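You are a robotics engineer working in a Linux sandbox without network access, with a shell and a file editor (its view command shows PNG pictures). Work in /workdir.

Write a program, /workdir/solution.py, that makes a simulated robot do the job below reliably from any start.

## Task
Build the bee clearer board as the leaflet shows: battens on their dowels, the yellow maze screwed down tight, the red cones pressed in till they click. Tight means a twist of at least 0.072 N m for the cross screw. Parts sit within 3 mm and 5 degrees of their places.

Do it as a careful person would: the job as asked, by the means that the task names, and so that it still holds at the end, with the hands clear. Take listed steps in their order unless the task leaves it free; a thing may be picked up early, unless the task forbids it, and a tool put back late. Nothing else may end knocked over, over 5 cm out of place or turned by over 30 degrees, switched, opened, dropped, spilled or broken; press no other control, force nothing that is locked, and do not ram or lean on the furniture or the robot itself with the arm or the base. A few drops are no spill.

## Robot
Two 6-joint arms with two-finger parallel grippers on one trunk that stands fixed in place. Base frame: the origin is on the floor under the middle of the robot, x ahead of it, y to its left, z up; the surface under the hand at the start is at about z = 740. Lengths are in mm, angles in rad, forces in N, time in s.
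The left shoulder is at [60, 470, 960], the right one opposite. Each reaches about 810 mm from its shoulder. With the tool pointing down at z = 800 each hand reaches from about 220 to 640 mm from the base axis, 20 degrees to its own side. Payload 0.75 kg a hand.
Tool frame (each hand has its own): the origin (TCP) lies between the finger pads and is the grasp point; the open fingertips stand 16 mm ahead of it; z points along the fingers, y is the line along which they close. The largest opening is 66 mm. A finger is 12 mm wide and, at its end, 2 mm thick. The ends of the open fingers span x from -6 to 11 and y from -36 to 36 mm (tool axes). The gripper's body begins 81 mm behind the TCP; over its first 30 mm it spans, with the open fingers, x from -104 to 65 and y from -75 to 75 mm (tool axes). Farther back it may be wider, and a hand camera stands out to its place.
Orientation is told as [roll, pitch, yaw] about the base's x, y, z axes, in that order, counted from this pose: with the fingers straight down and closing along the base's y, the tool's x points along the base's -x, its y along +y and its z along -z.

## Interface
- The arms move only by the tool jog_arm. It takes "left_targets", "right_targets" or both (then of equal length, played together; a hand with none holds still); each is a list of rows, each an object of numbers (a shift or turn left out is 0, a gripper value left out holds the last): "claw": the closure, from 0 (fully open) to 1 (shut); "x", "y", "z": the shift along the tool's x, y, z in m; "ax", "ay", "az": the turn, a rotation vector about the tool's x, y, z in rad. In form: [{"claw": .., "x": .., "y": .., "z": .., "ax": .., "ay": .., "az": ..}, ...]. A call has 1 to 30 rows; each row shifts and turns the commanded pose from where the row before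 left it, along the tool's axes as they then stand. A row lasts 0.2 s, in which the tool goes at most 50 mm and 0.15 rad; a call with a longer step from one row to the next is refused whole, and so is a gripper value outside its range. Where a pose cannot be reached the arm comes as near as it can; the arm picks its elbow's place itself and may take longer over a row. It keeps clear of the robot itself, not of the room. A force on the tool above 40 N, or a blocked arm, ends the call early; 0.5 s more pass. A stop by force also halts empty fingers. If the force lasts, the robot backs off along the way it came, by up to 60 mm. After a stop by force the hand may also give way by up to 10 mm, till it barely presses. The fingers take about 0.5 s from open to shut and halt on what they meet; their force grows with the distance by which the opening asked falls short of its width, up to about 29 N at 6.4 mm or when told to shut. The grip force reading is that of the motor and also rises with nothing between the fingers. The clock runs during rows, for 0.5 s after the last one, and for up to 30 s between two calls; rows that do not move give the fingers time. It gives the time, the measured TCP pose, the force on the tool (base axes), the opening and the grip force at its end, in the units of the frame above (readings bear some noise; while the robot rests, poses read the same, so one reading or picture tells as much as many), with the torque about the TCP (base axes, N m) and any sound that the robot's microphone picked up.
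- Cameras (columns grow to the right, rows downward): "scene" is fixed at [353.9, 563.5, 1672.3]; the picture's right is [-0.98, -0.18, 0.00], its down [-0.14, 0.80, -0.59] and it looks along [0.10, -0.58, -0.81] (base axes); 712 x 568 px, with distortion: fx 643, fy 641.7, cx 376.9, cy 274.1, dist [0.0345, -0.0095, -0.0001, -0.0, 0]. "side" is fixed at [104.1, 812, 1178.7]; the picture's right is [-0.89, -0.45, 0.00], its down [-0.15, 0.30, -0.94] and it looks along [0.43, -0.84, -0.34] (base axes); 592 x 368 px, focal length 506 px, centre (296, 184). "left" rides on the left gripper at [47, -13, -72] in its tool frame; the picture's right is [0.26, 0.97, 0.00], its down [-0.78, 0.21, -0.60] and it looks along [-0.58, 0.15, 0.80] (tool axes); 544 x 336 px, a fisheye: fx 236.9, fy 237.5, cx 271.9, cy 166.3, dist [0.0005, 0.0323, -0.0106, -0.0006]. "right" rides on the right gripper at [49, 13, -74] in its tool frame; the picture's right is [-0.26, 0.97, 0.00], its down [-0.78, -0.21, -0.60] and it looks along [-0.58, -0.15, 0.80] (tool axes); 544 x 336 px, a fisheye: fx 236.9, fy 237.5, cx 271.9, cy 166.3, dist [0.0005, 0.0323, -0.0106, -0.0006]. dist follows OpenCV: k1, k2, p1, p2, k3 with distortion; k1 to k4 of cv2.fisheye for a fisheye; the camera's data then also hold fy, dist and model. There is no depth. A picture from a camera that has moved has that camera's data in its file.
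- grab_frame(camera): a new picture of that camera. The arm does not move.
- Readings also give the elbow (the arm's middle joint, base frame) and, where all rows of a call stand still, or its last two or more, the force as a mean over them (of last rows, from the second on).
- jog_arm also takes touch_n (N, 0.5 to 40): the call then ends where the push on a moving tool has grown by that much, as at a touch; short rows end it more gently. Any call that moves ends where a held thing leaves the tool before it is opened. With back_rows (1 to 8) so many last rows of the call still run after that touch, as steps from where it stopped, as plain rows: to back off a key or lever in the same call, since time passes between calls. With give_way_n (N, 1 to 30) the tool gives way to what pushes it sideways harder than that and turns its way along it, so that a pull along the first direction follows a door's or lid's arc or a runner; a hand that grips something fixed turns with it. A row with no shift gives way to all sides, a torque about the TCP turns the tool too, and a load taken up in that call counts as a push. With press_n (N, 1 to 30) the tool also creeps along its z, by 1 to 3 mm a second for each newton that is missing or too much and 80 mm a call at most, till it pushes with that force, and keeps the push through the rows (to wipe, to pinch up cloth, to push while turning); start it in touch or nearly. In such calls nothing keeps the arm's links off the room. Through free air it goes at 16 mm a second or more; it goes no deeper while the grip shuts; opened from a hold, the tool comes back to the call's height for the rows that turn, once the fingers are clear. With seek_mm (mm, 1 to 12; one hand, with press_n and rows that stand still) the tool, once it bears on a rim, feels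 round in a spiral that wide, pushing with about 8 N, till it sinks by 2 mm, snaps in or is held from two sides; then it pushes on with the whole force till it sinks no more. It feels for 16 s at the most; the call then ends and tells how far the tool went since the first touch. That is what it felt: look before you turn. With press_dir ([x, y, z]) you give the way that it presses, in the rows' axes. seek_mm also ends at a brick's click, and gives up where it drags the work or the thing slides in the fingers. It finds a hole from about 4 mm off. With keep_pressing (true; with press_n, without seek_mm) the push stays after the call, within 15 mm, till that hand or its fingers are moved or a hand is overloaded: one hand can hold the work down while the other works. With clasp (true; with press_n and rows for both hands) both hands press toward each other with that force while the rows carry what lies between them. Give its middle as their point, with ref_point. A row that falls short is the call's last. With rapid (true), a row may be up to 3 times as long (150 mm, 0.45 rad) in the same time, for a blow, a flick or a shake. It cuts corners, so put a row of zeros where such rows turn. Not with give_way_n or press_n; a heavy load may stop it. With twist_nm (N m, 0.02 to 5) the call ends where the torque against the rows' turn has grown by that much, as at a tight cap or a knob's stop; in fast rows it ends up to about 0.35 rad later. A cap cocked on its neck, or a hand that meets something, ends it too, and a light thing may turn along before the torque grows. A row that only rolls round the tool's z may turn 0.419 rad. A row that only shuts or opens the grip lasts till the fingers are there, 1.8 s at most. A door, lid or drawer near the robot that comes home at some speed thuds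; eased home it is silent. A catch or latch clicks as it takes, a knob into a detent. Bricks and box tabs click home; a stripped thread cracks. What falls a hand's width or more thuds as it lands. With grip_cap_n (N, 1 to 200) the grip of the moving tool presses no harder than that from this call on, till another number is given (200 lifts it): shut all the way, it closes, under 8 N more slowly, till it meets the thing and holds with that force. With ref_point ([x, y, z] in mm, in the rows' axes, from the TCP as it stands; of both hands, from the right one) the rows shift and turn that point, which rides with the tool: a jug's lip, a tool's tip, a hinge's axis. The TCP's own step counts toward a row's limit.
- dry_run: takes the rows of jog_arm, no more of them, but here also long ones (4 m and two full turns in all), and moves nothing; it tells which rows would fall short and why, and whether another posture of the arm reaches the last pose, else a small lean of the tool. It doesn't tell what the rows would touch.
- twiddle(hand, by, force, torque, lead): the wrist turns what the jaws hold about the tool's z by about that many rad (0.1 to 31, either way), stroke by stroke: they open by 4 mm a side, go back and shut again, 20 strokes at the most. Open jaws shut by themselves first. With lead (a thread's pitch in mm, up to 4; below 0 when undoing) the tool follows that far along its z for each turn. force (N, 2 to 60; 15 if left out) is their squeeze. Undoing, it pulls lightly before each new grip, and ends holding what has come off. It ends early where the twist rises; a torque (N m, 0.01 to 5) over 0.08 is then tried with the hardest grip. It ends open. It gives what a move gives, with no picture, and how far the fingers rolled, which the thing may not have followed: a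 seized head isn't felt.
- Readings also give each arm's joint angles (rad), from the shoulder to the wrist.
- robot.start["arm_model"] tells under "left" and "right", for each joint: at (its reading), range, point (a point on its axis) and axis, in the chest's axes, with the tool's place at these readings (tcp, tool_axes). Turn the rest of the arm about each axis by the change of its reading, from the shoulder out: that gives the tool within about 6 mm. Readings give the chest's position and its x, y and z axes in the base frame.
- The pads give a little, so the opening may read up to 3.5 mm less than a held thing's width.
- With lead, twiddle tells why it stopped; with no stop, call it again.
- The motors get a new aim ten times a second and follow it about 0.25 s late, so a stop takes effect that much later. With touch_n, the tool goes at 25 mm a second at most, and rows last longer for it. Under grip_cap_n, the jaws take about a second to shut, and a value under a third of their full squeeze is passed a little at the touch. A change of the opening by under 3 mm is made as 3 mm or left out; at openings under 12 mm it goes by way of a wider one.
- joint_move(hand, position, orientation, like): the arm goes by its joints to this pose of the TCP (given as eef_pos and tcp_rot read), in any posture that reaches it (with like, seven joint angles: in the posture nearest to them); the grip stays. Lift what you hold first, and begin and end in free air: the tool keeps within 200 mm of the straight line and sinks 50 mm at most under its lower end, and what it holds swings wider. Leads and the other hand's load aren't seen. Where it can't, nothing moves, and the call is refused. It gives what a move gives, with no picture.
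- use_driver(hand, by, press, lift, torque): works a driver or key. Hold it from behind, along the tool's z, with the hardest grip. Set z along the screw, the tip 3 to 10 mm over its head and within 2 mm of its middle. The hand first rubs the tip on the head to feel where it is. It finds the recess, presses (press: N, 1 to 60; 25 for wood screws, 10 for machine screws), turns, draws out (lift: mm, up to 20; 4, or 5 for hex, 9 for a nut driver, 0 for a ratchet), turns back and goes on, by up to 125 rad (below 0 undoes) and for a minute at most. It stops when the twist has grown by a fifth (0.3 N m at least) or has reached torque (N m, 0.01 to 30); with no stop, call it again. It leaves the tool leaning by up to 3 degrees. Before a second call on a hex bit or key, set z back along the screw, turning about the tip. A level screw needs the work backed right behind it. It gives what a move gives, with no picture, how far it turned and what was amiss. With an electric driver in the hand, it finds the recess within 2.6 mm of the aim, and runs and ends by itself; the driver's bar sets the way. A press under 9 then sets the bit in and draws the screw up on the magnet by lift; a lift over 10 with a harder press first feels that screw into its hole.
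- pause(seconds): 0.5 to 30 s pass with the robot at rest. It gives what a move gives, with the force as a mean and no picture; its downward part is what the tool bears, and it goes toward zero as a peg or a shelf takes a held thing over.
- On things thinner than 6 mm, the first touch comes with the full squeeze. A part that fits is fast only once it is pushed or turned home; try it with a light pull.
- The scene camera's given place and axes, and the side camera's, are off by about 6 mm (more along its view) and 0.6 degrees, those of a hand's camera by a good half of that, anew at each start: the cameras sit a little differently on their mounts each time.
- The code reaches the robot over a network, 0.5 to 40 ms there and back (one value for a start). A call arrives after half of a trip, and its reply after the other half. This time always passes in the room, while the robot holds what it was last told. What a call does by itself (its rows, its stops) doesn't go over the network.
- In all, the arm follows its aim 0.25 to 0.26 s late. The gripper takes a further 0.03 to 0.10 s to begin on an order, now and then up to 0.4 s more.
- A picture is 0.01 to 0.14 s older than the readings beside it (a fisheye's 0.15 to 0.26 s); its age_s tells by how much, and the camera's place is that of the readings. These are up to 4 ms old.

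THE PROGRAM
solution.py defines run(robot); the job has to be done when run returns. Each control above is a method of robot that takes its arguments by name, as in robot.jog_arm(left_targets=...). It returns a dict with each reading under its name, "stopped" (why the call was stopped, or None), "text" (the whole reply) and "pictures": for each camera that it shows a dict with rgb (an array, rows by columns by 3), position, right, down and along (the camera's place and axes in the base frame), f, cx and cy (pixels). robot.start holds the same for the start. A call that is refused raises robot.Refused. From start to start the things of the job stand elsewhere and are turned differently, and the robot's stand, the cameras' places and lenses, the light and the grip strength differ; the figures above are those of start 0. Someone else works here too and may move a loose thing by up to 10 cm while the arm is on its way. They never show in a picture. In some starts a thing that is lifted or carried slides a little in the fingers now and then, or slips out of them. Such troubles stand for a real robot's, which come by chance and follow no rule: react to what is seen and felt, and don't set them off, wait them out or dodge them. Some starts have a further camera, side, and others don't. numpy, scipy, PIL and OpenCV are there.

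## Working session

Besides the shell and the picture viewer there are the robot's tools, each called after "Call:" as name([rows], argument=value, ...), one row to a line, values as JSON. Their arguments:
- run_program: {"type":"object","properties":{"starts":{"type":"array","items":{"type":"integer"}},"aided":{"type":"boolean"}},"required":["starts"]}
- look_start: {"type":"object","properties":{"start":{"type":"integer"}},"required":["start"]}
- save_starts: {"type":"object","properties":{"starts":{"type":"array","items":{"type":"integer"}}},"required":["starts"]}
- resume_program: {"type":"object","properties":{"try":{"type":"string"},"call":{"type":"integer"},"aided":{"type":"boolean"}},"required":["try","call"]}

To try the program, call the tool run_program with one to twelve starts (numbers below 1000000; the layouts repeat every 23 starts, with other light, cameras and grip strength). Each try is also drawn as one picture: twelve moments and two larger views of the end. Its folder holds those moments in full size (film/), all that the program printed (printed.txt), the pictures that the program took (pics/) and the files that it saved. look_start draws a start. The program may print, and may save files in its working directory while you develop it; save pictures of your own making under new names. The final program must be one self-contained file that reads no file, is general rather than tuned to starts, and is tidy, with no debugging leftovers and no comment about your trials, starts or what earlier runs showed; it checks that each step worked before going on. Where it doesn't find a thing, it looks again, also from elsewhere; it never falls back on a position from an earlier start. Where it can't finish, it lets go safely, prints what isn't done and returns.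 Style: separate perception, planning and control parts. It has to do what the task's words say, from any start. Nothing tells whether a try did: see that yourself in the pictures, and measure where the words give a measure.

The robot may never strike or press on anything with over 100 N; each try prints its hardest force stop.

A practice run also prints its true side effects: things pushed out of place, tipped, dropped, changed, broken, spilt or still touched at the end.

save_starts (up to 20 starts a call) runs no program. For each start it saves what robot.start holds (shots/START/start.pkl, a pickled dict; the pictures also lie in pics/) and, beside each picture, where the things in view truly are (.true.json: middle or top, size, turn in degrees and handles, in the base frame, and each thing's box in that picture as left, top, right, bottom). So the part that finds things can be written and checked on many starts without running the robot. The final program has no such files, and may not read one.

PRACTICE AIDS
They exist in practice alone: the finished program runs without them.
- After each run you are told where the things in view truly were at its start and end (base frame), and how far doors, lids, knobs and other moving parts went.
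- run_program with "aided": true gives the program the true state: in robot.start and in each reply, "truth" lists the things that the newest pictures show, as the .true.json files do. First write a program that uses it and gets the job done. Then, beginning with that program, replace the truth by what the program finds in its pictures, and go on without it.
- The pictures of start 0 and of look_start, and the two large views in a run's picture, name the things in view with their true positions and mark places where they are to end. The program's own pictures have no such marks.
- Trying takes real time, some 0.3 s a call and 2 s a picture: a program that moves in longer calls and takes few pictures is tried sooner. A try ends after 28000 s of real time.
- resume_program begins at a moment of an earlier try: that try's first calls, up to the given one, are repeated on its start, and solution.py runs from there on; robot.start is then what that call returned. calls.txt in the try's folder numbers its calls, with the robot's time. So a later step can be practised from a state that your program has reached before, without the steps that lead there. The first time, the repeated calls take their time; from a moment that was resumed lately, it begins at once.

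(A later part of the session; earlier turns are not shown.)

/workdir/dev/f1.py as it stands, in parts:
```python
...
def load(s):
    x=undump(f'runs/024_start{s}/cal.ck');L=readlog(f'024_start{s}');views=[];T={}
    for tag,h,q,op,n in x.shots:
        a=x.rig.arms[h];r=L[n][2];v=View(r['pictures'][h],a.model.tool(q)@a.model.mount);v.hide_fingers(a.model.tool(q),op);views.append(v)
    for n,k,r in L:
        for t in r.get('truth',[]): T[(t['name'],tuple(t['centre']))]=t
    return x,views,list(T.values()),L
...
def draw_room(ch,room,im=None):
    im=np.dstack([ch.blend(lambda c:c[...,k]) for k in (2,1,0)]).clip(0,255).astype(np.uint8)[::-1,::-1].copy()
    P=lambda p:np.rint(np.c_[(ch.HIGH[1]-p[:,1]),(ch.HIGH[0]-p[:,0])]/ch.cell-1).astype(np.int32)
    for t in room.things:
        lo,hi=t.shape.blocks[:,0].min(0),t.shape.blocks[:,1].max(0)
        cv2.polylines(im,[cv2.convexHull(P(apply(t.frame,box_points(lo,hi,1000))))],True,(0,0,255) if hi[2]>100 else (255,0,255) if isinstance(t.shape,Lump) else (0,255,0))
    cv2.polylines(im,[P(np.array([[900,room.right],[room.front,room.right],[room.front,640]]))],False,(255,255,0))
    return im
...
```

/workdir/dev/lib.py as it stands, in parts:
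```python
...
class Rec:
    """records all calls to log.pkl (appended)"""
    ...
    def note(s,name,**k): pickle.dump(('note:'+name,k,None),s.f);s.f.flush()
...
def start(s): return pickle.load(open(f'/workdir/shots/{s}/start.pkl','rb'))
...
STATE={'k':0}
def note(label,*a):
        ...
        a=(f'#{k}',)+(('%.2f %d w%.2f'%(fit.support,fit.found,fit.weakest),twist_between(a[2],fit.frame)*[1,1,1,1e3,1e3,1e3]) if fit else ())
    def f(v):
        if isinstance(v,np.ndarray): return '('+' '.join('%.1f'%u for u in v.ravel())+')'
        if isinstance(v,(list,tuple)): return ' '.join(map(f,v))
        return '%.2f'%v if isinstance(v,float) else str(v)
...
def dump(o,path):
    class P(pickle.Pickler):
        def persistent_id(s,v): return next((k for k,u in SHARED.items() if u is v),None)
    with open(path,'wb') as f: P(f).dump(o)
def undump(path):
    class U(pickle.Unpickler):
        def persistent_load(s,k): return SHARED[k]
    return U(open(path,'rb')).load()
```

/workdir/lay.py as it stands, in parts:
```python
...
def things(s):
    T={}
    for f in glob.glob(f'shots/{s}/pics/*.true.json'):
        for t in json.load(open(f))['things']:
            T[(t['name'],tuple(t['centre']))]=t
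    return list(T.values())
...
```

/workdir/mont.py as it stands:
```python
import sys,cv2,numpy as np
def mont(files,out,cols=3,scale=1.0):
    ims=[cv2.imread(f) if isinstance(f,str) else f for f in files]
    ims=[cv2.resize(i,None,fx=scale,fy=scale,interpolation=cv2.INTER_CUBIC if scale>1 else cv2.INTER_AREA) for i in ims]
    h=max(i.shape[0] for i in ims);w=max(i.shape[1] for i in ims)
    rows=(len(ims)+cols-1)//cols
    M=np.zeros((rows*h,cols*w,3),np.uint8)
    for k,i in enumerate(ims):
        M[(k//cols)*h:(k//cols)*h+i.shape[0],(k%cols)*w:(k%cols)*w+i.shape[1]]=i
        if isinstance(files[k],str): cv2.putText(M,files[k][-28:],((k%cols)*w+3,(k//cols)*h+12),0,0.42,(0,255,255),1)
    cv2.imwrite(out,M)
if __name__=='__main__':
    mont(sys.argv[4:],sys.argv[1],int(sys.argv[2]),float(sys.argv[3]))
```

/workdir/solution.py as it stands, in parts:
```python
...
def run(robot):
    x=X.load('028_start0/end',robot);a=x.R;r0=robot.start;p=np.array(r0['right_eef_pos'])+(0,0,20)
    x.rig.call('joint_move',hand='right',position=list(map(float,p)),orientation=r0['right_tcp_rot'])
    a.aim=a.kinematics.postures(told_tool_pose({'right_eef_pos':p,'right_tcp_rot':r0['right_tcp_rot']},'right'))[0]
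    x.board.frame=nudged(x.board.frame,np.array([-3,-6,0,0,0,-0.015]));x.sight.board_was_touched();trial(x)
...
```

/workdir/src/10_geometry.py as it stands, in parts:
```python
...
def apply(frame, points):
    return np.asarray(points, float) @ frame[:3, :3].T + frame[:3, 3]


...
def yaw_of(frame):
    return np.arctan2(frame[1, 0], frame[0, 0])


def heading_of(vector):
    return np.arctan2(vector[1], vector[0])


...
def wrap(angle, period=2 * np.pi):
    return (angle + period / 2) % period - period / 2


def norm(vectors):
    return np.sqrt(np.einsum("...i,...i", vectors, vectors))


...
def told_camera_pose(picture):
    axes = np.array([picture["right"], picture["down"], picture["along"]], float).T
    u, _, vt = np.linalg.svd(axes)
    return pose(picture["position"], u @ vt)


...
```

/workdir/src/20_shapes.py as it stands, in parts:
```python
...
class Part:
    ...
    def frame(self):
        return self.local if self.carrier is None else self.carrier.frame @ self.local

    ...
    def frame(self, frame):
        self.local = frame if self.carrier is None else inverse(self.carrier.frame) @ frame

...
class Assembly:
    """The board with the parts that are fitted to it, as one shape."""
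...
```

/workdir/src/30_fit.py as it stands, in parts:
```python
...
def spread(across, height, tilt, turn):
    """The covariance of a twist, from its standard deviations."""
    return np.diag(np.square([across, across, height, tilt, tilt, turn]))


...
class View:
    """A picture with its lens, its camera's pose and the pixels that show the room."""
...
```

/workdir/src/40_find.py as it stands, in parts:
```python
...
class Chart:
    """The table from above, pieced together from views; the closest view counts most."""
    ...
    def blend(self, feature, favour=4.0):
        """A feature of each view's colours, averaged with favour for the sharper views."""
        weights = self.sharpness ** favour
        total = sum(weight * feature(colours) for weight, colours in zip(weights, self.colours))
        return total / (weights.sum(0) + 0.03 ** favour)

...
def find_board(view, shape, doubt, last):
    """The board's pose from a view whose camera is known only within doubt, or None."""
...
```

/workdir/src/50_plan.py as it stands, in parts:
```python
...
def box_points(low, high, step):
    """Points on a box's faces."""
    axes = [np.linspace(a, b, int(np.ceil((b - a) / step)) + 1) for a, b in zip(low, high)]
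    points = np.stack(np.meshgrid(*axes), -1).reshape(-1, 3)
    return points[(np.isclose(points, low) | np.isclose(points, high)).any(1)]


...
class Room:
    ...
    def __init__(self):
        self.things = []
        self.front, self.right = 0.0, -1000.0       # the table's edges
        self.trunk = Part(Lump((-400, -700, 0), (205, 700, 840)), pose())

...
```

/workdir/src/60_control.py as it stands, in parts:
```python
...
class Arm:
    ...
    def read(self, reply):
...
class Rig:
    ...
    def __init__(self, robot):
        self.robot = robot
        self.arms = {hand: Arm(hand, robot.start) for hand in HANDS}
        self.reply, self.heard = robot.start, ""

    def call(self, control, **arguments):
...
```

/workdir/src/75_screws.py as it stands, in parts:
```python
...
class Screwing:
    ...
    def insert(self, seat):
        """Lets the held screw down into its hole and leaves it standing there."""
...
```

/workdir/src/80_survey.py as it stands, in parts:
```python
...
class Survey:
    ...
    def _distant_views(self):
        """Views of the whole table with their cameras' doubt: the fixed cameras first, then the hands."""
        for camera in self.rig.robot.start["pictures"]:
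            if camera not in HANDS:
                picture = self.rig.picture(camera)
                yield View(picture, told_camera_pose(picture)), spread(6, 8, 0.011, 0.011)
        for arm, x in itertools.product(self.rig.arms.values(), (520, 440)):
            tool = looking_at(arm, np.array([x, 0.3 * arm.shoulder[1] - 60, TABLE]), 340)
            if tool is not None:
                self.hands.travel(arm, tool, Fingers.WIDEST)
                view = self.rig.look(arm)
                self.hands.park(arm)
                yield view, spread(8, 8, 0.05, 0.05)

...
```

```bash
cd /workdir && cat src/40_find.py && cat dev/f1.py && cat lay.py
```

```text
# ======================================================================================
# Perception: finding things on the table
# ======================================================================================

class Chart:
    """The table from above, pieced together from views; the closest view counts most."""

    LOW, HIGH = np.array([170.0, -760.0]), np.array([900.0, 640.0])

    def __init__(self, views, cell=3.0):
        self.views, self.cell = views, cell
        self.xs, self.ys = (np.arange(low, high, cell) for low, high in zip(self.LOW, self.HIGH))
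        self.points = np.stack(np.meshgrid(self.xs, self.ys, [TABLE + Board.THICK], indexing="ij"), -1)[:, :, 0]
        self.colours, sharpness = [], []
        for view in views:
            sight = self.points - view.eye
            seen = ndimage.minimum_filter(view.sees(self.points), 3)
            sharpness.append(seen * -sight[..., 2] * 300 ** 2 / norm(sight) ** 3)
            self.colours.append(view.sample(view.project(self.points)))
        self.sharpness = np.array(sharpness, np.float32)
        self.seen = self.sharpness.max(0) > 0.06

    def blend(self, feature, favour=4.0):
        """A feature of each view's colours, averaged with favour for the sharper views."""
        weights = self.sharpness ** favour
        total = sum(weight * feature(colours) for weight, colours in zip(weights, self.colours))
        return total / (weights.sum(0) + 0.03 ** favour)

    def _rise(self, tone, axis):
        def rise(colours):
            slopes = np.gradient(cv2.GaussianBlur(colours @ np.float32(tone), (0, 0), 0.7))
            return slopes[axis] / (np.hypot(*slopes) + 9)
        return cv2.GaussianBlur(self.blend(rise), (0, 0), 0.8)

    def outline_scores(self, shape):
        """For each cell, how well the shape's outline matches round it at best, and at which yaw."""
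        edges = shape.edges(5000 * EZ)
        half = int(norm(edges[:, 0, :2]).max() / self.cell) + 2
        rises = [np.pad(self._rise(edges[0, 3], axis), half) for axis in (0, 1)]
        edges = edges[::1 + len(edges) // 60]
        pulls = -unit(edges[:, 2]) / len(edges)
        (rows, columns), yaws = self.seen.shape, np.arange(0, np.pi, min(2.2 / half, 0.1))
        scores = np.zeros((len(yaws), rows, columns), np.float32)
        for score, yaw in zip(scores, yaws):
            cells = np.rint(edges[:, 0] @ rot_z(yaw).T / self.cell).astype(int) + half
            for (row, column, _), pull in zip(cells, pulls @ rot_z(yaw).T):
                for rise, weight in zip(rises, pull):
                    cv2.scaleAdd(rise[row:row + rows, column:column + columns], weight, score, score)
        return scores.max(0), yaws[scores.argmax(0)]

    def redness(self):
        feature = self.blend(lambda c: c @ np.float32([1, -2, 1]) / (c.sum(-1) + 30))
        return cv2.GaussianBlur(np.clip(feature, 0, 0.5), (0, 0), 7 / self.cell)

    def peaks(self, scores, least, count):
        """The cells of the highest peaks."""
        top = (scores == ndimage.maximum_filter(scores, int(20 / self.cell) | 1)) & (scores > least)
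        return [tuple(cell) for cell in np.argwhere(top)[np.argsort(-scores[top])[:count]]]

    def unlike_table(self):
        """The share of the views in which each cell is not the bare blue-grey table."""
        def unlike(colours):
            red, green, blue = np.moveaxis(cv2.GaussianBlur(colours, (0, 0), 0.7), -1, 0) + 8
            blueness, light = np.log(blue / red), np.log(green)
            table = (blueness > 0.03) & self.seen
            usual = np.median(blueness[table]) if table.any() else 0.2
            around = cv2.medianBlur(np.uint8(40 * light), int(100 / self.cell) | 1) / 40
            return (blueness < 0.3 * usual - 0.06) | (blueness > usual + 0.3) | (light < around - 0.55)
        return self.blend(unlike, 1.0)


def resting_height(point, board):
    """The height of what is under a point: the board or the table."""
    on_board = np.all(np.abs(apply(inverse(board.frame), point)[:2]) < Board.HALF)
    return TABLE + Board.THICK * on_board


def fit_in_views(views, shape, starts, prior, others):
    """Fits a shape in the views that show it best, one after the other. Gives its support and pose."""
    def shown(view):
        return np.linalg.det(EdgeSearch(view, shape, starts[0], others).hold() + 0.1 * np.eye(2))

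    def latest(chain):
        return max(chain[::-1], key=lambda fit: fit.good(0.6, 8))

    first, *more = sorted(views, key=shown, reverse=True)[:3]
    best = (0.0, None)
    fits = [fit_shape(first, shape, start, prior, others) for start in starts]
    for fit in sorted(fits, key=lambda fit: -fit.support * fit.found)[:3]:
        chain = [fit]
        for view in more:
            known = latest(chain)
            chain.append(fit_shape(view, shape, known.frame, known.covariance + prior / 10, others))
        found = sum(fit.found for fit in chain)
        support = found / (1 + sum(fit.found / fit.support for fit in chain if fit.found))
        if found > 10 and max(fit.weakest for fit in chain) > 0.5 and support > best[0]:
            best = (support, latest(chain).frame)
    return best


def find_board(view, shape, doubt, last):
    """The board's pose from a view whose camera is known only within doubt, or None."""
    chart = Chart([view], 5.0)
    scores, yaws = chart.outline_scores(BOARD)
    guesses = [(pose(chart.points[cell], rot_z(yaws[cell])), spread(6, 1, 0.002, 0.03))
               for cell in chart.peaks(scores, 0.1, 4)]
    for start, prior in guesses + [(last, spread(40, 1, 0.002, 0.12))] * (last is not None):
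        lever = carried(view.eye, start[:3, 3])
        fit = best_fit(view, shape, [start] * 4, prior + lever @ doubt @ lever.T)
        note("find board", view, fit, start)  # DEV
        if fit.good(0.55, 60) and fit.weakest > 0.35:
            sight = fit.frame[:3, 3] - view.eye
            middle = view.eye + sight * (TABLE + Board.THICK - view.eye[2]) / sight[2]
            return pose(middle, rot_z(yaw_of(fit.frame) % np.pi))
    return None


def find_parts(chart, shape, count, room, board):
    """The poses of up to so many things of a shape that the room does not know of yet."""
    if shape is CONE:
        scores, least, prior = chart.redness(), 0.15, spread(6, 0.7, 0.03, 0.25)
    else:
        (scores, yaws), least = chart.outline_scores(shape), 0.35
        prior = spread(3, 0.7, 0.003, 3 / shape.blocks[..., 0].max())
    known = [thing for thing in room.things if thing is not board and not isinstance(thing.shape, Lump)]
    scores *= room.on_table(chart.points, -20)
    scores[scores > least] *= room.distances(chart.points[scores > least] + 4 * EZ, known) > 5
    found = []
    for cell in chart.peaks(scores, least, 4 * count + 12):
        point = chart.points[cell] * (1, 1, 0)
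        point[2] = resting_height(point, board)
        others = known + [Part(shape, frame) for frame in found]
        if len(found) == count or room.distances(point[None] + 5 * EZ, others)[0] < 3:
            continue
        if shape is CONE:
            starts = [lying_cone(point - 6 * rot_z(heading)[:, 0], heading) for heading in circle(12)]
            starts.append(pose(point + Cone.COLLAR * EZ))
        else:
            starts = [pose(point, rot_z(yaws[cell]))]
        askew = spread(0, 4, 0.05, 0) * (point[2] > TABLE)
        support, frame = fit_in_views(chart.views, shape, starts, prior + askew, others + [board])
        note("find", shape.name, float(scores[cell]), point[:2], float(support))  # DEV
        if support > 0.66:
            found.append(squared_up(shape, frame))
    return found


def find_table_edges(chart):
    """The x of the table's front edge and the y of its right edge."""
    table = (chart.unlike_table < 0.5) & chart.seen
    front = chart.xs[np.argmax(table.sum(1) > 250 / chart.cell)]
    right = chart.ys[np.argmax(table.sum(0) > 200 / chart.cell)]
    return front, right


def find_lumps(chart, room):
    """Boxes round whatever else stands on the table; the large and the far ones count as tall."""
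    strange = (chart.unlike_table > 0.7) & room.on_table(chart.points, 12)
    strange[strange] = room.distances(chart.points[strange], room.things) > 9
    labels, count = ndimage.label(ndimage.binary_opening(ndimage.binary_closing(strange), iterations=2))
    light, redness, lumps = chart.blend(lambda c: np.log(c[..., 1] + 8)), chart.redness(), []
    for label in range(1, count + 1):
        blob = labels == label
        points = chart.points[blob][:, :2]
        middle, sizes, angle = cv2.minAreaRect(np.float32(points))
        half = np.array(sizes) / 2 + chart.cell
        far = points[:, 0].max() > Chart.HIGH[0] - 20
        dark = light[blob].mean() < np.median(light[ndimage.binary_dilation(blob, iterations=10)]) - 0.08
        if far or half.min() > 45 or (dark and redness[blob].mean() < 0.1):
            height = 270 if far or half.max() > 150 else 36
            lumps.append(Part(Lump((*-half, 0), (*half, height)), flat_pose(*middle, TABLE, deg(angle))))
    return lumps
from ex import *
import lib
from lay import things
cv2.setNumThreads(1)
def load(s):
    x=undump(f'runs/024_start{s}/cal.ck');L=readlog(f'024_start{s}');views=[];T={}
    for tag,h,q,op,n in x.shots:
        a=x.rig.arms[h];r=L[n][2];v=View(r['pictures'][h],a.model.tool(q)@a.model.mount);v.hide_fingers(a.model.tool(q),op);views.append(v)
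    for n,k,r in L:
        for t in r.get('truth',[]): T[(t['name'],tuple(t['centre']))]=t
    return x,views,list(T.values()),L
NAMES={LONG:'long batten',SHORT:'short batten',MAZE:'escape maze',CONE:'escape cone',BLOCK:'cross screw'}
ALL=[1,21,3,4,5,7,10,12,16,19,25,22]
def draw_room(ch,room,im=None):
    im=np.dstack([ch.blend(lambda c:c[...,k]) for k in (2,1,0)]).clip(0,255).astype(np.uint8)[::-1,::-1].copy()
    P=lambda p:np.rint(np.c_[(ch.HIGH[1]-p[:,1]),(ch.HIGH[0]-p[:,0])]/ch.cell-1).astype(np.int32)
    for t in room.things:
        lo,hi=t.shape.blocks[:,0].min(0),t.shape.blocks[:,1].max(0)
        cv2.polylines(im,[cv2.convexHull(P(apply(t.frame,box_points(lo,hi,1000))))],True,(0,0,255) if hi[2]>100 else (255,0,255) if isinstance(t.shape,Lump) else (0,255,0))
    cv2.polylines(im,[P(np.array([[900,room.right],[room.front,room.right],[room.front,640]]))],False,(255,255,0))
    return im
if __name__=='__main__':
  os.makedirs('/tmp/w',exist_ok=True);ims=[]
  for s in (list(map(int,sys.argv[1:])) or ALL):
    os.chdir('/workdir');x,views,T,L=load(s);os.chdir('/tmp/w');t0=time.time();ch=Chart(views);out=[];open('log.txt','a').write(f'== {s}\n')
    x.room.things=[x.board];x.room.front,x.room.right=find_table_edges(ch)
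    for sh,n in ((LONG,2),(SHORT,2),(MAZE,1),(CONE,4),(BLOCK,1)):
        F=find_parts(ch,sh,n,x.room,x.board);x.room.things+=[Part(sh,f) for f in F];o=sh.name[:5]+('' if len(F)==n else ' MISSING')
        for f in F:
            c=apply(f,(0,0,19.8)) if sh is CONE else f[:3,3];tt=[t for t in T if t['name']==NAMES[sh]]
            if sh is BLOCK: o+=' (%d %d %d)'%(*c[:2],np.degrees(yaw_of(f)));continue
            t=min(tt,key=lambda t:norm(c[:2]-t['centre'][:2]));o+=' %.0f'%norm(c[:2]-t['centre'][:2])
        out.append(o)
    x.room.things+=find_lumps(ch,x.room)
    print(s,'%.1fs'%(time.time()-t0),' | '.join(out),(x.board.frame[:2,3]-(x.room.front,x.room.right)).round())
    ims+=[draw_room(ch,x.room)];dump(x,f'/tmp/w/x{s}.ck')
  mont(ims,'/workdir/v/a.png',3,1.1)
import json,glob,numpy as np,cv2,pickle
from mont import mont
def things(s):
    T={}
    for f in glob.glob(f'shots/{s}/pics/*.true.json'):
        for t in json.load(open(f))['things']:
            T[(t['name'],tuple(t['centre']))]=t
    return list(T.values())
if __name__=='__main__':
    ims=[]
    for s in range(24):
        im=np.full((330,640,3),255,np.uint8)
        P=lambda x,y:(int(300-y*0.45),int(330-(x-100)*0.45))
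        for y in (470,-470): cv2.circle(im,P(60,y),int(0.45*300),(200,200,200));cv2.circle(im,P(60,y),int(0.45*600),(200,200,200))
        for t in things(s):
            c=t['centre'];a=np.radians(t['yaw']);L,W,_=t['size']
            u=np.array([np.cos(a),np.sin(a)]);v=np.array([-u[1],u[0]])
            col={'escape cone':(0,0,255),'escape maze':(0,200,200),'stubby screwdriver':(255,0,0),'clearer board':(0,0,0)}.get(t['name'],(0,100,200))
            if t['name']=='escape cone': cv2.circle(im,P(*c[:2]),8,col,2 if t['tilt']>30 else -1);continue
            pts=np.array([P(*(c[:2]+u*L/2*i+v*W/2*j)) for i,j in((1,1),(1,-1),(-1,-1),(-1,1))])
            cv2.polylines(im,[pts],True,col,1)
            for h in t.get('handles',[]): cv2.circle(im,P(*h[:2]),5,col,-1)
        cv2.putText(im,str(s),(5,20),0,0.7,(0,0,0),2);cv2.rectangle(im,(0,0),(639,329),0)
        ims.append(im)
    mont(ims,'v/a.png',4,0.78)
    for s in range(40):
        st=pickle.load(open(f'shots/{s}/start.pkl','rb'))
        T=things(s)
        b=[t for t in T if t['name']=='clearer board'][0]
        print(s,len(T),b['centre'],b['size'],b['yaw'],list(st['pictures']),st['pictures']['scene']['position'],st['pictures']['scene']['rgb'].shape[:2],st['pictures']['scene']['f'],st['pictures']['left']['rgb'].shape[:2],st['pictures']['left']['f'],st['pictures']['left'].get('model'))
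    print(set((t['name'],tuple(t['size']),round(t['tilt']/10)) for s in range(40) for t in things(s)))
```

```bash
cd /workdir && cat src/30_fit.py src/35_calib.py
```

```text
# ======================================================================================
# Perception: fitting shapes to pictures
# ======================================================================================

def spread(across, height, tilt, turn):
    """The covariance of a twist, from its standard deviations."""
    return np.diag(np.square([across, across, height, tilt, tilt, turn]))


def carried(origin, point):
    """The matrix that retells a twist about origin as a twist about point."""
    matrix = np.eye(6)
    matrix[:3, 3:] = cross(np.eye(3), point - origin).T
    return matrix


class View:
    """A picture with its lens, its camera's pose and the pixels that show the room."""

    IMAGE_CIRCLE = 1.1

    def __init__(self, picture, camera):
        self.rgb = picture["rgb"].astype(np.float32)
        self.lens, self.camera = Lens(picture), camera
        self.usable = np.zeros(self.rgb.shape[:2], np.uint8)
        self.usable[3:-3, 3:-3] = 1
        if self.lens.fisheye:
            rows, columns = np.indices(self.usable.shape)
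            radius = np.hypot(columns - self.lens.centre[0], rows - self.lens.centre[1])
            self.usable[radius > self.IMAGE_CIRCLE * self.lens.focal[0]] = 0

    @property
    def eye(self):
        return self.camera[:3, 3]

    def project(self, points):
        return self.lens.project((points - self.eye) @ self.camera[:3, :3])

    def sees(self, points):
        pixels = np.rint(self.project(points)).astype(int)
        columns, rows = np.moveaxis(np.clip(pixels, 0, self.lens.size - 1), -1, 0)
        return (self.usable[rows, columns] > 0) & ((points - self.eye) @ self.camera[:3, 2] > 5)

    def sample(self, pixels):
        pixels = pixels.astype(np.float32)
        return cv2.remap(self.rgb, pixels[..., 0], pixels[..., 1], cv2.INTER_LINEAR,
                         borderMode=cv2.BORDER_REPLICATE)

    def hide_fingers(self, tool, opening):
        for hull in Fingers(opening).hulls():
            pixels = cv2.convexHull(np.rint(self.project(apply(tool, hull))).astype(np.int32))
            cv2.fillConvexPoly(self.usable, pixels, 0)
            cv2.polylines(self.usable, [pixels], True, 0, 4)


class Fit:
    """A shape's pose in one view, its covariance, and how much of the shape was found.

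    The support is the share of the expected edges that were found; weakest is that share among
    the edges that fix the level direction which is supported least.
    """

    def __init__(self, frame, covariance, search=None, on_edge=None):
        self.frame, self.covariance = frame, covariance
        self.found = self.support = self.weakest = 0.0
        if search is not None:
            self.found = search.worth[on_edge].sum()
            self.support = self.found / max(search.worth.sum(), 1)
            expected = search.hold() + 0.5 * np.eye(2)
            self.weakest = np.linalg.eigvals(np.linalg.solve(expected, search.hold(on_edge))).real.min()

    def good(self, support=0.65, found=30):
        return self.support >= support and self.found >= found


class EdgeSearch:
    """The tone's drops across each visible edge of a shape, within a reach in pixels."""

    LEAST_DROP, EDGE_NOISE = 9.0, 0.55

    def __init__(self, view, shape, frame, others):
        edges = moved_edges(frame, shape.edges(apply(inverse(frame), view.eye)))
        points = edges[:, 0]
        keep = view.sees(points)
        keep[keep] = ~hidden(view.eye, points[keep], others)
        edges, points = edges[keep], points[keep]
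        pixels = view.project(points)
        along = (view.project(points + 0.1 * edges[:, 1]) - pixels) / 0.1
        normals = unit(along)[:, ::-1] * (1, -1)
        outward = np.sum(normals * (view.project(points + 0.3 * edges[:, 2]) - pixels), 1)
        normals *= np.sign(outward)[:, None]
        gradient = np.stack([np.sum(normals * (view.project(points + 0.1 * axis) - pixels), 1) / 0.1
                             for axis in np.eye(3)], 1)
        self.view, self.pixels, self.normals, self.tones = view, pixels, normals, edges[:, 3]
        self.jacobian = np.hstack([gradient, cross(points - frame[:3, 3], gradient)])
        # Samples that crowd into the same pixels must not count as independent.
        self.worth = np.minimum(norm(along) / 4, 1.5)

    def hold(self, chosen=slice(None)):
        """How firmly the chosen edges fix the shape in the two level directions."""
        level = unit(self.jacobian[chosen, :2])
        return level.T * self.worth[chosen] @ level

    def uncertainty(self, covariance):
        """How far, in pixels, most edges may lie from where they are expected."""
        variances = np.sum(self.jacobian @ covariance * self.jacobian, 1)
        return np.sqrt(np.percentile(variances, 85))

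    def scan(self, reach):
        steps = np.arange(-reach - 1, reach + 1.01, 0.5)
        across = self.pixels[:, None] + steps[:, None] * self.normals[:, None]
        sideways = self.normals[:, None, ::-1] * (1, -1)
        colours = sum(self.view.sample(across + side * sideways) for side in (-0.8, 0, 0.8)) / 3
        tone = np.einsum("nsc,nc->ns", colours, self.tones)
        self.drops = np.maximum(tone[:, :-4] + tone[:, 1:-3] - tone[:, 3:-1] - tone[:, 4:], 0) / 2
        self.steps = steps[2:-2]

    def best_guess(self, mean, covariance, blur, rng):
        """The twist that lays most edges on drops, by drawing and narrowing."""
        scores = ndimage.gaussian_filter1d(np.tanh(self.drops / 40), 2 * blur, axis=1)
        scores *= self.worth[:, None]
        scores[:, [0, -1]] = 0
        rows = np.arange(0, len(scores), 1 + len(scores) // 150)
        floor = 1e-4 * covariance
        for _ in range(4):
            twists = rng.multivariate_normal(mean, covariance, 700, check_valid="ignore")
            index = np.rint((twists @ self.jacobian[rows].T - self.steps[0]) * 2).astype(int)
            total = scores[rows, np.clip(index, 0, len(self.steps) - 1)].sum(1)
            best = twists[np.argsort(-total)[:25]]
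            mean, covariance = best.mean(0), 1.3 * np.cov(best.T) + floor
        return mean

    def match(self, twist, slack):
        """For each edge the offset of the likeliest drop, and its weight."""
        drops, expected = self.drops, self.jacobian @ twist
        peaks = (drops >= np.roll(drops, 1, 1)) & (drops >= np.roll(drops, -1, 1))
        nearness = np.exp(-0.125 * ((self.steps - expected[:, None]) / slack) ** 2)
        index = np.clip((drops * peaks * nearness).argmax(1), 1, len(self.steps) - 2)
        before, peak, after = (drops[np.arange(len(index)), index + k] for k in (-1, 0, 1))
        bend = np.minimum(before - 2 * peak + after, -1e-6)
        offsets = self.steps[index] + 0.5 * np.clip(0.5 * (before - after) / bend, -1, 1)
        weights = (peak > self.LEAST_DROP) / (1 + ((offsets - expected) / slack) ** 2) ** 2
        return offsets, weights * self.worth


def fit_shape(view, shape, start, prior, others=(), seed=0):
    """Moves a shape from its start pose, within the prior covariance, onto the view's edges."""
    rng, information = np.random.default_rng(seed), np.linalg.inv(prior)
    frame, doubt, reach, rounds_at_finest = start, prior, None, 0
    while rounds_at_finest < 2:
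        search = EdgeSearch(view, shape, frame, others)
        if len(search.pixels) < 6:
            return Fit(start, prior)
        reach = min(2.5 * search.uncertainty(prior), 40) if reach is None else reach / 2.2
        reach = max(np.ceil(reach), 3)
        rounds_at_finest += reach == 3
        search.scan(reach)
        so_far, twist = twist_between(start, frame), np.zeros(6)
        if reach > 4:
            twist = search.best_guess(twist, doubt, reach / 8, rng)
        for slack in (reach / 6 + 0.5, reach / 12 + 0.6, 0.8, 0.8):
            offsets, weights = search.match(twist, slack)
            weighted = search.jacobian.T * weights / search.EDGE_NOISE ** 2
            covariance = np.linalg.inv(information + weighted @ search.jacobian)
            twist = covariance @ (weighted @ offsets - information @ so_far)
        frame, doubt = nudged(frame, twist), doubt / 5 + covariance
    offsets, weights = search.match(twist, 1.0)
    on_edge = weights > 0.25 * search.worth
    fit = Fit(frame, covariance, search, on_edge)
    fit.search, fit.on_edge, fit.offsets = search, on_edge, offsets - search.jacobian @ twist  # DEV
    return fit


def best_fit(view, shape, starts, prior, others=()):
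    """The best of the fits from several start poses."""
    fits = []
    for seed, start in enumerate(starts):
        fits.append(fit_shape(view, shape, start, prior, others, seed))
        if fits[-1].good(0.9):
            break
    return max(fits, key=lambda fit: fit.support ** 2 * np.sqrt(fit.found))


# ======================================================================================
# Perception: where the hands truly are
# ======================================================================================

def find_camera_mount(picture, told_tool, opening):
    """The hand camera's pose in the tool's axes, from the fingers' outline."""
    told = inverse(told_tool) @ told_camera_pose(picture)
    view = View(picture, told)
    view.rgb = 255 * (view.rgb / 255) ** 0.8
    lever = carried(view.eye, np.zeros(3))
    prior = lever @ spread(3.5, 4.5, 0.005, 0.005) @ lever.T
    fit = best_fit(view, Fingers(opening), [pose()] * 6, prior)
    return inverse(fit.frame) @ told, fit


class ArmModel:
    """The true tool pose from the joint readings, with the errors that calibration finds."""

    MIDDLE = np.array([0, 0.5, 1.3, 0, 1.2, 0])
    STRAIGHT = np.arctan2(Kinematics.UPPER[0], Kinematics.UPPER[2])     # the outstretched elbow
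    # Joint offsets, joint gains, base shift and tilt, link lengths, flange shift and turn.
    DEVIATIONS = np.array([0.025, 0.025, 0.025, 0.045, 0.045, 0.03] + [0.008] * 6 + [4, 4, 5, 0.008, 0.008]
                          + [1.5, 1.5] + [0.7, 0.7, 1.0, 0.003, 0.003, 0.003])

    def __init__(self, kinematics):
        self.kinematics, self.mount = kinematics, None
        self.errors = np.zeros(len(self.DEVIATIONS))

    def _base_and_flange(self):
        e, shoulder = self.errors, self.kinematics.shoulder
        return (pose(shoulder + e[12:15], rot([e[15], e[16], 0])) @ pose(-shoulder),
                pose(e[19:22], rot(e[22:25])))

    def tool(self, q):
        e, (base, flange) = self.errors, self._base_and_flange()
        tool, points, _ = self.kinematics.chain(q + e[:6] + e[6:12] * (q - self.MIDDLE))
        tool[:3, 3] += e[17:19] @ unit(np.diff(points[1:4], axis=0))
        return base @ tool @ flange

    def postures(self, tools):
        """Roughly the readings for tool poses, and how far each stretches the arm."""
        base, flange = self._base_and_flange()
        q, span = self.kinematics.postures(inverse(base) @ tools @ inverse(flange))
        return q - self.errors[:6], span - self.errors[17:19].sum()

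    def sensitivity(self, q):
        """How the tool's twist depends on the errors."""
        tool, points, _ = self.kinematics.chain(q + self.errors[:6])
        jacobian = self.kinematics.jacobian(q + self.errors[:6])
        lengths = np.vstack([unit(np.diff(points[1:4], axis=0)).T, np.zeros((3, 2))])
        return np.hstack([jacobian, jacobian * (q - self.MIDDLE),
                          carried(self.kinematics.shoulder, tool[:3, 3])[:, :5], lengths,
                          np.kron(np.eye(2), tool[:3, :3])])

    def joints_for(self, tool):
        """The readings at which the tool truly has this pose, or None."""
        q = self.postures(tool)[0]
        q[2] = max(q[2], self.STRAIGHT + 0.15)
        scale = np.array([1, 1, 1, 200, 200, 200])
        for _ in range(8):
            miss = twist_between(self.tool(q), tool) * scale
            if norm(miss) < 0.03:
                break
            jacobian = self.kinematics.jacobian(q + self.errors[:6]) * scale[:, None]
            q = q + np.linalg.solve(jacobian.T @ jacobian + 4 * np.eye(6), jacobian.T @ miss)
        within = np.all(q > self.kinematics.low + 0.03) and np.all(q < self.kinematics.high - 0.03)
        return q if within and q[2] > self.STRAIGHT + 0.06 and norm(miss) < 2 else None


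class Calibration:
    """A Kalman filter over both arms' errors and the board's place, fed by views of the board."""

    UNEXPLAINED = spread(0.35, 0.45, 0.002, 0.0015)
    PLANAR = np.eye(6)[:, [0, 1, 5]]

    def __init__(self, models, board):
        self.models, self.board = models, board
        deviations = np.r_[ArmModel.DEVIATIONS, ArmModel.DEVIATIONS, 0, 0, 0]
        self.covariance = np.diag(deviations ** 2)
        for model in models.values():
            model.errors[:] = 0

    def _errors_of(self, hand):
        size = len(ArmModel.DEVIATIONS)
        return slice(HANDS.index(hand) * size, (HANDS.index(hand) + 1) * size)

    def board_may_have_moved(self, distance, turn):
        self.covariance[-3:, -3:] += np.diag(np.square([distance, distance, turn]))

    def _effect(self, hand, q, point):
        """How a thing at this point seems to move with the state, and what no state explains."""
        lever = carried(self.models[hand].tool(q)[:3, 3], point)
        effect = np.zeros((6, len(self.covariance)))
        effect[:, self._errors_of(hand)] = -lever @ self.models[hand].sensitivity(q)
        return effect, lever @ self.UNEXPLAINED @ lever.T

    def doubt(self, hand, q, point):
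        """The covariance that the hand's own uncertainty adds to a thing seen at this point."""
        effect, unexplained = self._effect(hand, q, point)
        return effect @ self.covariance @ effect.T + unexplained

    def see_board(self, hand, q, view, shape, others):
        """Fits the board and learns from it. The fit tells where this hand will meet the board."""
        effect, unexplained = self._effect(hand, q, self.board.frame[:3, 3])
        effect[:, -3:] = self.PLANAR
        expected = effect @ self.covariance @ effect.T
        prior = 1.01 * expected + unexplained
        fit = best_fit(view, shape, [self.board.frame] * 3, prior, others)
        if not fit.good():
            return fit
        gain = self.covariance @ effect.T @ np.linalg.inv(prior)
        change = gain @ twist_between(self.board.frame, fit.frame)
        self.covariance -= gain @ (prior - fit.covariance) @ gain.T
        for name, model in self.models.items():
            model.errors += change[self._errors_of(name)]
        self.board.frame = nudged(self.board.frame, self.PLANAR @ change[-3:])
        camera = self.models[hand].tool(q) @ self.models[hand].mount
        fit.frame, view.camera = camera @ inverse(view.camera) @ fit.frame, camera
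        return fit
```

View /workdir/start0/pics/000_scene.png

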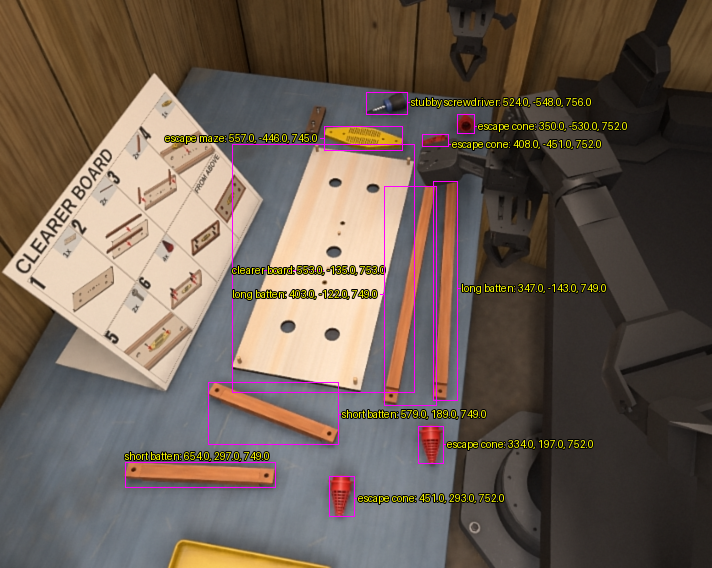

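```bash
cd /workdir && sed -i 's/Lump((-400, -700, 0), (205, 700, 840))/Lump((-400, -700, 0), (188, 700, 838))/' src/50_plan.py && (python dev/dry.py 1 21 3 4 5 7 10 12 16 19 25 22 > /tmp/w/d1.txt 2>&1; cat /tmp/w/d1.txt)
```

```text
1 20s |nlb 0 0 P(396,-116)5 s>l0 P(396,-116)3 c>l2 P(396,-116)2 1 3 P(396,-116)2 0 1 |flb 0 0 |lsb Fl0 |rsb s>l3 Fr1 |m Fr0 |rs Fr0 |ls Fr0 |c1 c>l3 |c2 c>l1^ |c1 Fl0 |c2 c>l0 c>l1^ |c3 c>r1 c>r4^ |c2 Fl0 |c3 Fr0 |c4 c>r5 c>r5^ Fr0
21 11s |nlb 1 0 P(447,-8)4 10 0 P(447,-8)4 1 0 |flb 0 0 |lsb Fl0 |rsb s>l3 Fr0 |m Fr1 |rs Fr3 |ls Fr3 |c1 c>l1 |c2 c>l6^ Fl0 |c1 c>l3^ Fl0 |c3 c>r1 c>r4^ Fr0 |c4 c>r6^ Fr0
3 9s |nlb 0 0 P(393,-104)1 3 1 P(393,-104)1 0 1 |flb 0 0 |lsb Fl0 |rsb s>l3 Fr1 |m Fr0 |rs Fr1 |ls Fr1 |c2 c>l1 c>l1^ Fl0 |c3 c>r2 c>r6^ |c4 Fr0 |c1 c>l1 c>l3^ Fl0 |c3 c>r11 c>r1^ Fr0
4 9s |nlb 0 0 P(393,-104)1 8 0 P(393,-104)1 1 1 |flb 0 0 |lsb Fl0 |rsb s>l4 Fr1 |m Fr1 |rs Fr1 |ls Fr1 |c3 c>r1 c>r4^ |c4 Fr0 |c3 c>r2 c>r3^ Fr0 |c2 c>l1 c>l1^ Fl0 |c1 c>l2^ Fl0
5 11s |nlb 0 0 P(381,-128)2 0 2 P(381,-128)2 0 1 |flb 0 0 |lsb Fl0 |rsb s>l4 Fr1 |m Fr0 |rs Fr0 |ls Fr0 |c2 c>l1 c>l2^ Fl0 |c1 c>l1 c>l4^ Fl0 |c3 c>r2 |c4 c>r4^ Fr0 |c3 c>r16 c>r3^ Fr0
7 9s |nlb 1 0 P(396,-116)2 9 1 P(396,-116)2 1 1 |flb 0 0 |lsb Fl1 |rsb s>l3 Fr1 |m Fr0 |rs Fr1 |ls Fr1 |c3 !! the cone cannot be taken where it lies
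10 7s |nlb 0 0 P(393,-116)3 c>l2 P(393,-116)2 0 3 P(393,-116)2 0 1 |flb 0 0 |lsb Fl0 |rsb s>l3 Fr1 |m !! the maze cannot be taken where it lies
12 3s |nlb 0 0 P(393,-104)3 s>l0 P(393,-104)1 2 0 P(393,-104)1 0 1 |flb 0 0 |lsb Fl0 |rsb s>l4 Fr1 |m Fr0 |rs !! the screw cannot be taken where it lies
16 4s |nlb 1 0 P(393,-116)2 0 2 P(393,-116)2 0 1 |flb 0 0 |lsb Fl0 |rsb s>l3 Fr1 |m !! the maze cannot be taken where it lies
19 11s |nlb 0 2 P(393,-104)1 2 0 P(393,-104)1 0 1 |flb 0 0 |lsb Fl1 |rsb s>l5 Fr1 |m Fr0 |rs Fr2 |ls Fr1 |c1 c>l1 c>l3^ |c2 Fl0 |c1 c>l4^ |c3 c>r3 |c4 c>r1^ Fr0 |c1 Fl0 |c3 c>r27 c>r1^ Fr0
25 2s |nlb 1 0 P(444,-8)7 s>l1 P(444,-8)5 c>l2^ P(444,-8)4 None !! a long batten or its place is out of reach
22 10s |nlb 0 0 P(396,-104)1 1 0 P(396,-104)1 0 1 |flb 0 0 |lsb Fl1 |rsb s>l4 Fr0 |m Fr0 |rs Fr2 |ls Fr1 |c2 c>l1 c>l1^ Fl0 |c1 c>l5^ Fl0 |c3 c>r2 c>r3^ |c4 Fr0 |c3 c>r25 c>r1^ Fr0
```

```bash
cd /workdir && cat > dev/f4.py <<'E'
from f1 import *
ims=[]
for s in map(int,sys.argv[1:]):
    x,views,T,L=load(s);x=undump(f'/tmp/w/x{s}.ck');ch=Chart(views,2.0);im=draw_room(ch,x.room);cv2.putText(im,str(s),(5,20),0,0.7,(255,255,255),2);ims.append(im)
    print(s,x.board.frame[:2,3].round(),x.room.front,x.room.right,[(t.shape.name[:4],*t.frame[:2,3].round().astype(int).tolist(),int(np.degrees(heading_of(t.frame[:3,2 if t.shape is CONE else 0])))) for t in x.room.things if t.shape in (MAZE,CONE,BLOCK,LONG)])
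mont(ims,'/workdir/v/a.png',2,1.0)
E
python dev/f4.py 7 10 12 16 25 19
```

```text
7 [ 604. -136.] 299.0 -610.0 [('long', 410, -126, 81), ('long', 327, -156, 91), ('maze', 486, -468, 162), ('cone', 504, 329, -10), ('cone', 399, 286, 134), ('cone', 358, -489, 81), ('cone', 360, -606, 34), ('scre', 665, -482, 89)]
10 [ 529. -138.] 248.0 -613.0 [('long', 305, -207, 89), ('long', 375, -88, 90), ('maze', 695, -452, 102), ('cone', 379, -552, -44), ('cone', 342, 280, -101), ('cone', 300, -589, 110), ('cone', 303, 99, 59), ('scre', 618, -481, 90)]
12 [ 548. -143.] 296.0 -613.0 [('long', 345, -78, 93), ('long', 400, -135, 89), ('maze', 539, -456, 0), ('cone', 456, 247, 29), ('cone', 443, -545, -43), ('cone', 364, -476, -128), ('cone', 362, 369, 100), ('scre', 666, -482, 89)]
16 [ 538. -128.] 248.0 -613.0 [('long', 283, -147, 88), ('long', 352, -59, 88), ('maze', 744, -458, 97), ('cone', 519, -550, -96), ('cone', 315, 348, 67), ('cone', 544, 328, -78), ('cone', 308, -551, -179), ('scre', 613, -483, 89)]
25 [642. -80.] 347.0 -562.0 [('long', 410, -155, 90), ('long', 467, -92, 86), ('maze', 577, -431, 168), ('cone', 610, 384, 4), ('cone', 412, 241, -106), ('cone', 399, -539, 32), ('cone', 436, -467, 74), ('scre', 714, -432, 89)]
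19 [ 555. -132.] 296.0 -610.0 [('long', 333, -102, 91), ('long', 383, -177, 90), ('maze', 543, -447, 1), ('cone', 339, 217, -39), ('cone', 411, 332, -147), ('cone', 387, -551, -160), ('cone', 563, -592, 163), ('scre', 666, -481, 90)]
```

View /workdir/v/a.png

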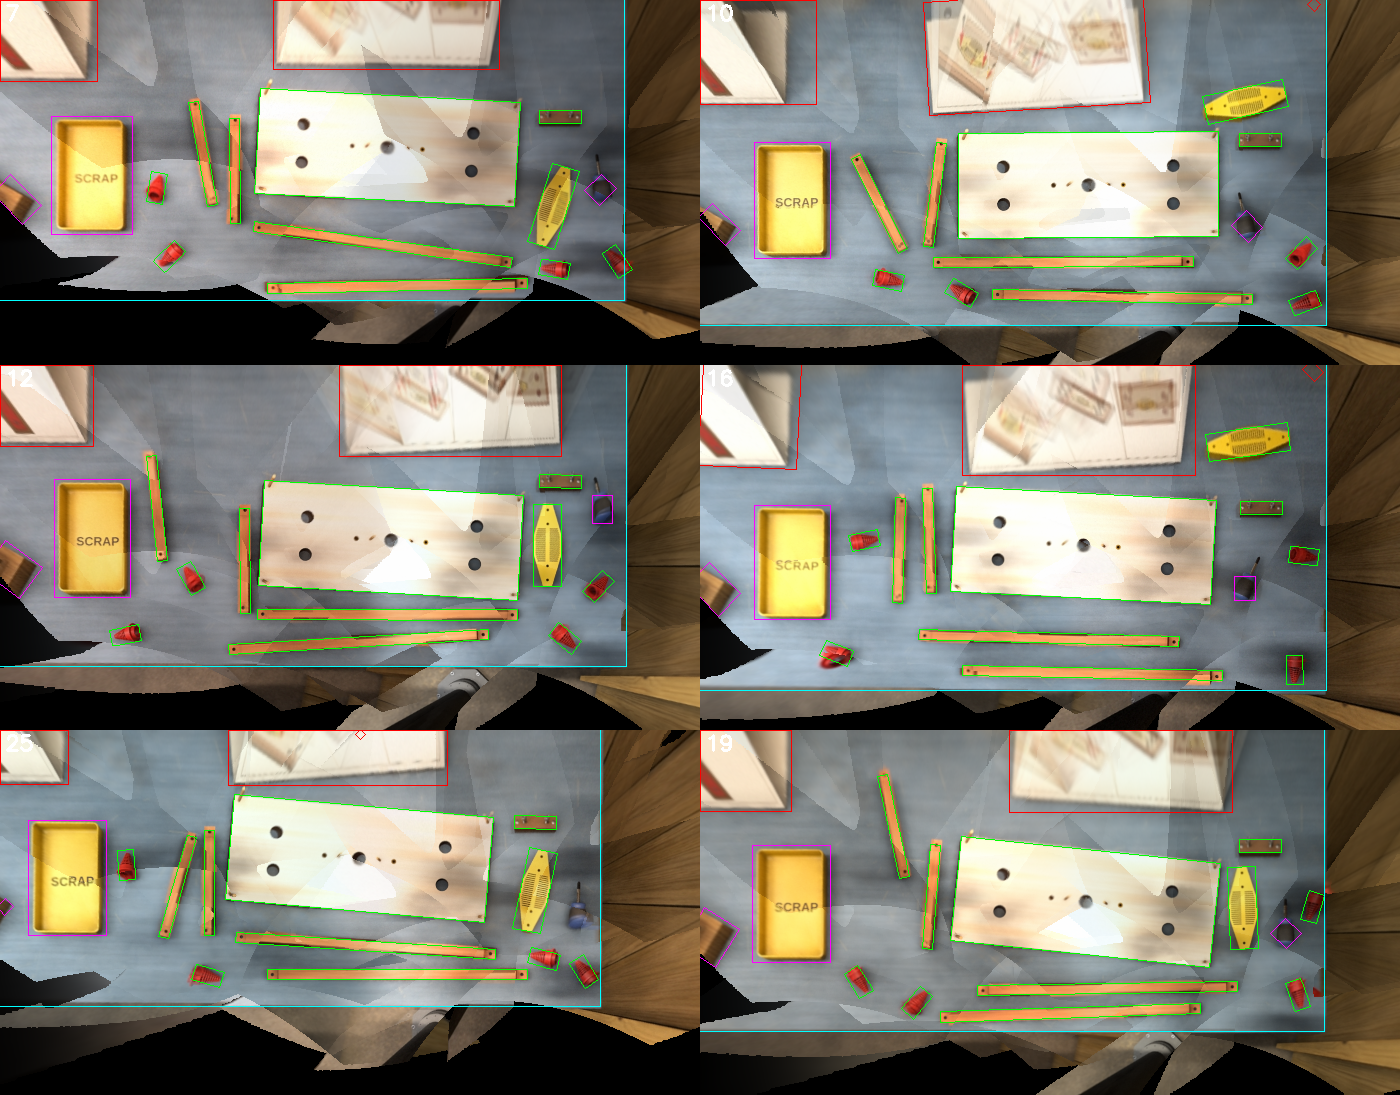

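```bash
cd /workdir && python - <<'E'
import re
s=open('dev/lib.py').read()
s=s.replace('''    def f(v):
        if isinstance(v,np.ndarray)''','''    if label=='stock':
        os.makedirs('v',exist_ok=True);STATE['k']+=1;cv2.imwrite(f"v/{STATE['k']:03d}stock.jpg",draw_room(*a));a=(f"#{STATE['k']}",a[1].front,a[1].right,[(t.shape.name[:5],t.frame[:2,3]) for t in a[1].things])
    def f(v):
        if isinstance(v,np.ndarray)''')
s+='''
def draw_room(ch,room,im=None):
    im=np.dstack([ch.blend(lambda c:c[...,k]) for k in (2,1,0)]).clip(0,255).astype(np.uint8)[::-1,::-1].copy()
    P=lambda p:np.rint(np.c_[(ch.HIGH[1]-p[:,1]),(ch.HIGH[0]-p[:,0])]/ch.cell-1).astype(np.int32)
    for t in room.things:
        lo,hi=t.shape.blocks[:,0].min(0),t.shape.blocks[:,1].max(0)
        cv2.polylines(im,[cv2.convexHull(P(apply(t.frame,box_points(lo,hi,1000))))],True,(0,0,255) if hi[2]>100 else (255,0,255) if isinstance(t.shape,Lump) else (0,255,0))
    cv2.polylines(im,[P(np.array([[900,room.right],[room.front,room.right],[room.front,640]]))],False,(255,255,0))
    return im
def keyof(r): return '%.2f_%s'%(r['time_s'],'_'.join('%.3f'%v for v in r['left_joint angles']+r['right_joint angles']))
class Stop(BaseException): pass
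def checkpoint(job):
    x=STATE.get('x')
    if x is None: return
    n=x.robot.n+x.calls0;os.makedirs('ck',exist_ok=True)
    if x.robot.n and x.robot.last!='jog_arm': job.rig.call('pause',seconds=0.5);n+=1
    r=job.rig.robot;job.rig.robot=None;dump((job,n),f'ck/{n}.ck');job.rig.robot=r
    if x.robot.n: open('/workdir/runs/index.txt','a').write(f'{keyof(job.rig.reply)} {os.getcwd()}/ck/{n}.ck\\n')
    note('CK','t=%.0f cpu=%.0f wall=%.0f'%(job.rig.reply['time_s'],time.process_time(),time.time()-x.t0))
    if x.stop(job): raise Stop
def resumed(robot):
    paths=[l.split()[1] for l in open('/workdir/runs/index.txt') if l.split()[0]==keyof(robot.start)]
    return undump(paths[0])
def main(robot,stop=lambda job:False,hook=None):
    import types,traceback
    cv2.setNumThreads(1)
    rec=Rec(robot);x=STATE['x']=types.SimpleNamespace(robot=rec,calls0=0,stop=stop,t0=time.time())
    if robot.start['time_s']>0: job,x.calls0=resumed(robot);job.rig.robot=rec
    else: job=Job(rec)
    try:
        if hook is None or not hook(job): job.run()
    except Stop: print('stopped')
    except Exception: note('CRASH',traceback.format_exc());print('CRASH',traceback.format_exc()[-300:])
    note('END','t=%.0f cpu=%.0f wall=%.0f'%(job.rig.reply['time_s'],time.process_time(),time.time()-x.t0))
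'''
s=s.replace("            s.n+=1\n","            s.n+=1;s.last=name\n").replace("s.n=0\n","s.n=0;s.last=None\n")
open('dev/lib.py','w').write(s)
s=open('src/60_control.py').read()
s=s.replace('''        self.reply, self.heard = robot.start, ""
''','''        self.fixed_cameras = [camera for camera in robot.start["pictures"] if camera not in HANDS]
        self.reply, self.heard = robot.start, ""
''')
open('src/60_control.py','w').write(s)
s=open('src/80_survey.py').read()
s=s.replace('''        for camera in self.rig.robot.start["pictures"]:
            if camera not in HANDS:
                picture = self.rig.picture(camera)
                yield View(picture, told_camera_pose(picture)), spread(6, 8, 0.011, 0.011)
''','''        for camera in self.rig.fixed_cameras:
            picture = self.rig.picture(camera)
            yield View(picture, told_camera_pose(picture)), spread(6, 8, 0.011, 0.011)
''')
open('src/80_survey.py','w').write(s)
E
cat > dev/b1.py <<'E'
from lib import *
from lay import things
cv2.setNumThreads(1)
for s in range(40):
    os.chdir('/workdir');st=start(s);b=[t for t in things(s) if t['name']=='clearer board'][0];os.chdir('/tmp/w');o=[]
    for c in ('scene','side'):
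        if c not in st['pictures']: continue
        p=st['pictures'][c];t0=time.time();f=find_board(View(p,told_camera_pose(p)),Assembly([]),spread(6,8,.011,.011),None)
        o.append(c[:2]+(' None' if f is None else ' %.0f %.1f'%(norm(f[:2,3]-b['centre'][:2]),np.degrees(wrap(yaw_of(f)-deg(b['yaw']),np.pi)))))
    print(s,*o,end=' | ')
E
python dev/b1.py
```

```text
0 sc 9 0.1 si 2 -0.3 | 1 sc None si 11 0.6 | 2 sc None si 15 1.1 | 3 sc None si 23 0.1 | 4 sc 13 -0.1 si None | 5 sc 7 0.3 si 16 -0.4 | 6 sc None si 3 0.1 | 7 sc None si 10 0.2 | 8 sc 22 0.5 si None | 9 sc 6 -0.2 si 2 -0.4 | 10 sc None si 6 0.3 | 11 sc 7 0.7 si None | 12 sc 9 0.0 si None | 13 sc 2 0.2 si None | 14 sc 8 0.3 si 4 0.4 | 15 sc 19 -0.7 si 14 -0.4 | 16 sc None si 11 0.7 | 17 sc None si 13 0.1 | 18 sc 10 -0.3 si None | 19 sc 15 0.5 si None | 20 sc 16 0.8 si None | 21 sc 28 0.0 si None | 22 sc None si 10 -0.7 | 23 sc 13 -0.1 si None | 24 sc None si 30 0.8 | 25 sc 9 0.3 si 17 0.4 | 26 sc 10 -0.2 si None | 27 sc None si 24 0.1 | 28 sc 10 -0.6 si 13 -0.2 | 29 sc None si 16 0.3 | 30 sc None si 20 0.4 | 31 sc 3 0.2 si 20 0.2 | 32 sc 11 -0.3 si 20 -0.2 | 33 sc None si 13 0.4 | 34 sc None si None | 35 sc 8 -0.4 si None | 36 sc 12 -0.1 si None | 37 sc 9 0.5 si None | 38 sc None si None | 39 sc 5 0.6 si 11 0.8 | 
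```

```bash
cd /workdir && cat > solution.py <<'E'
import sys
sys.path.insert(0,'/workdir/dev')
import lib
def run(robot): lib.main(robot,stop=lambda job:job.mishaps>2)
E
```

```text
(no output)
```

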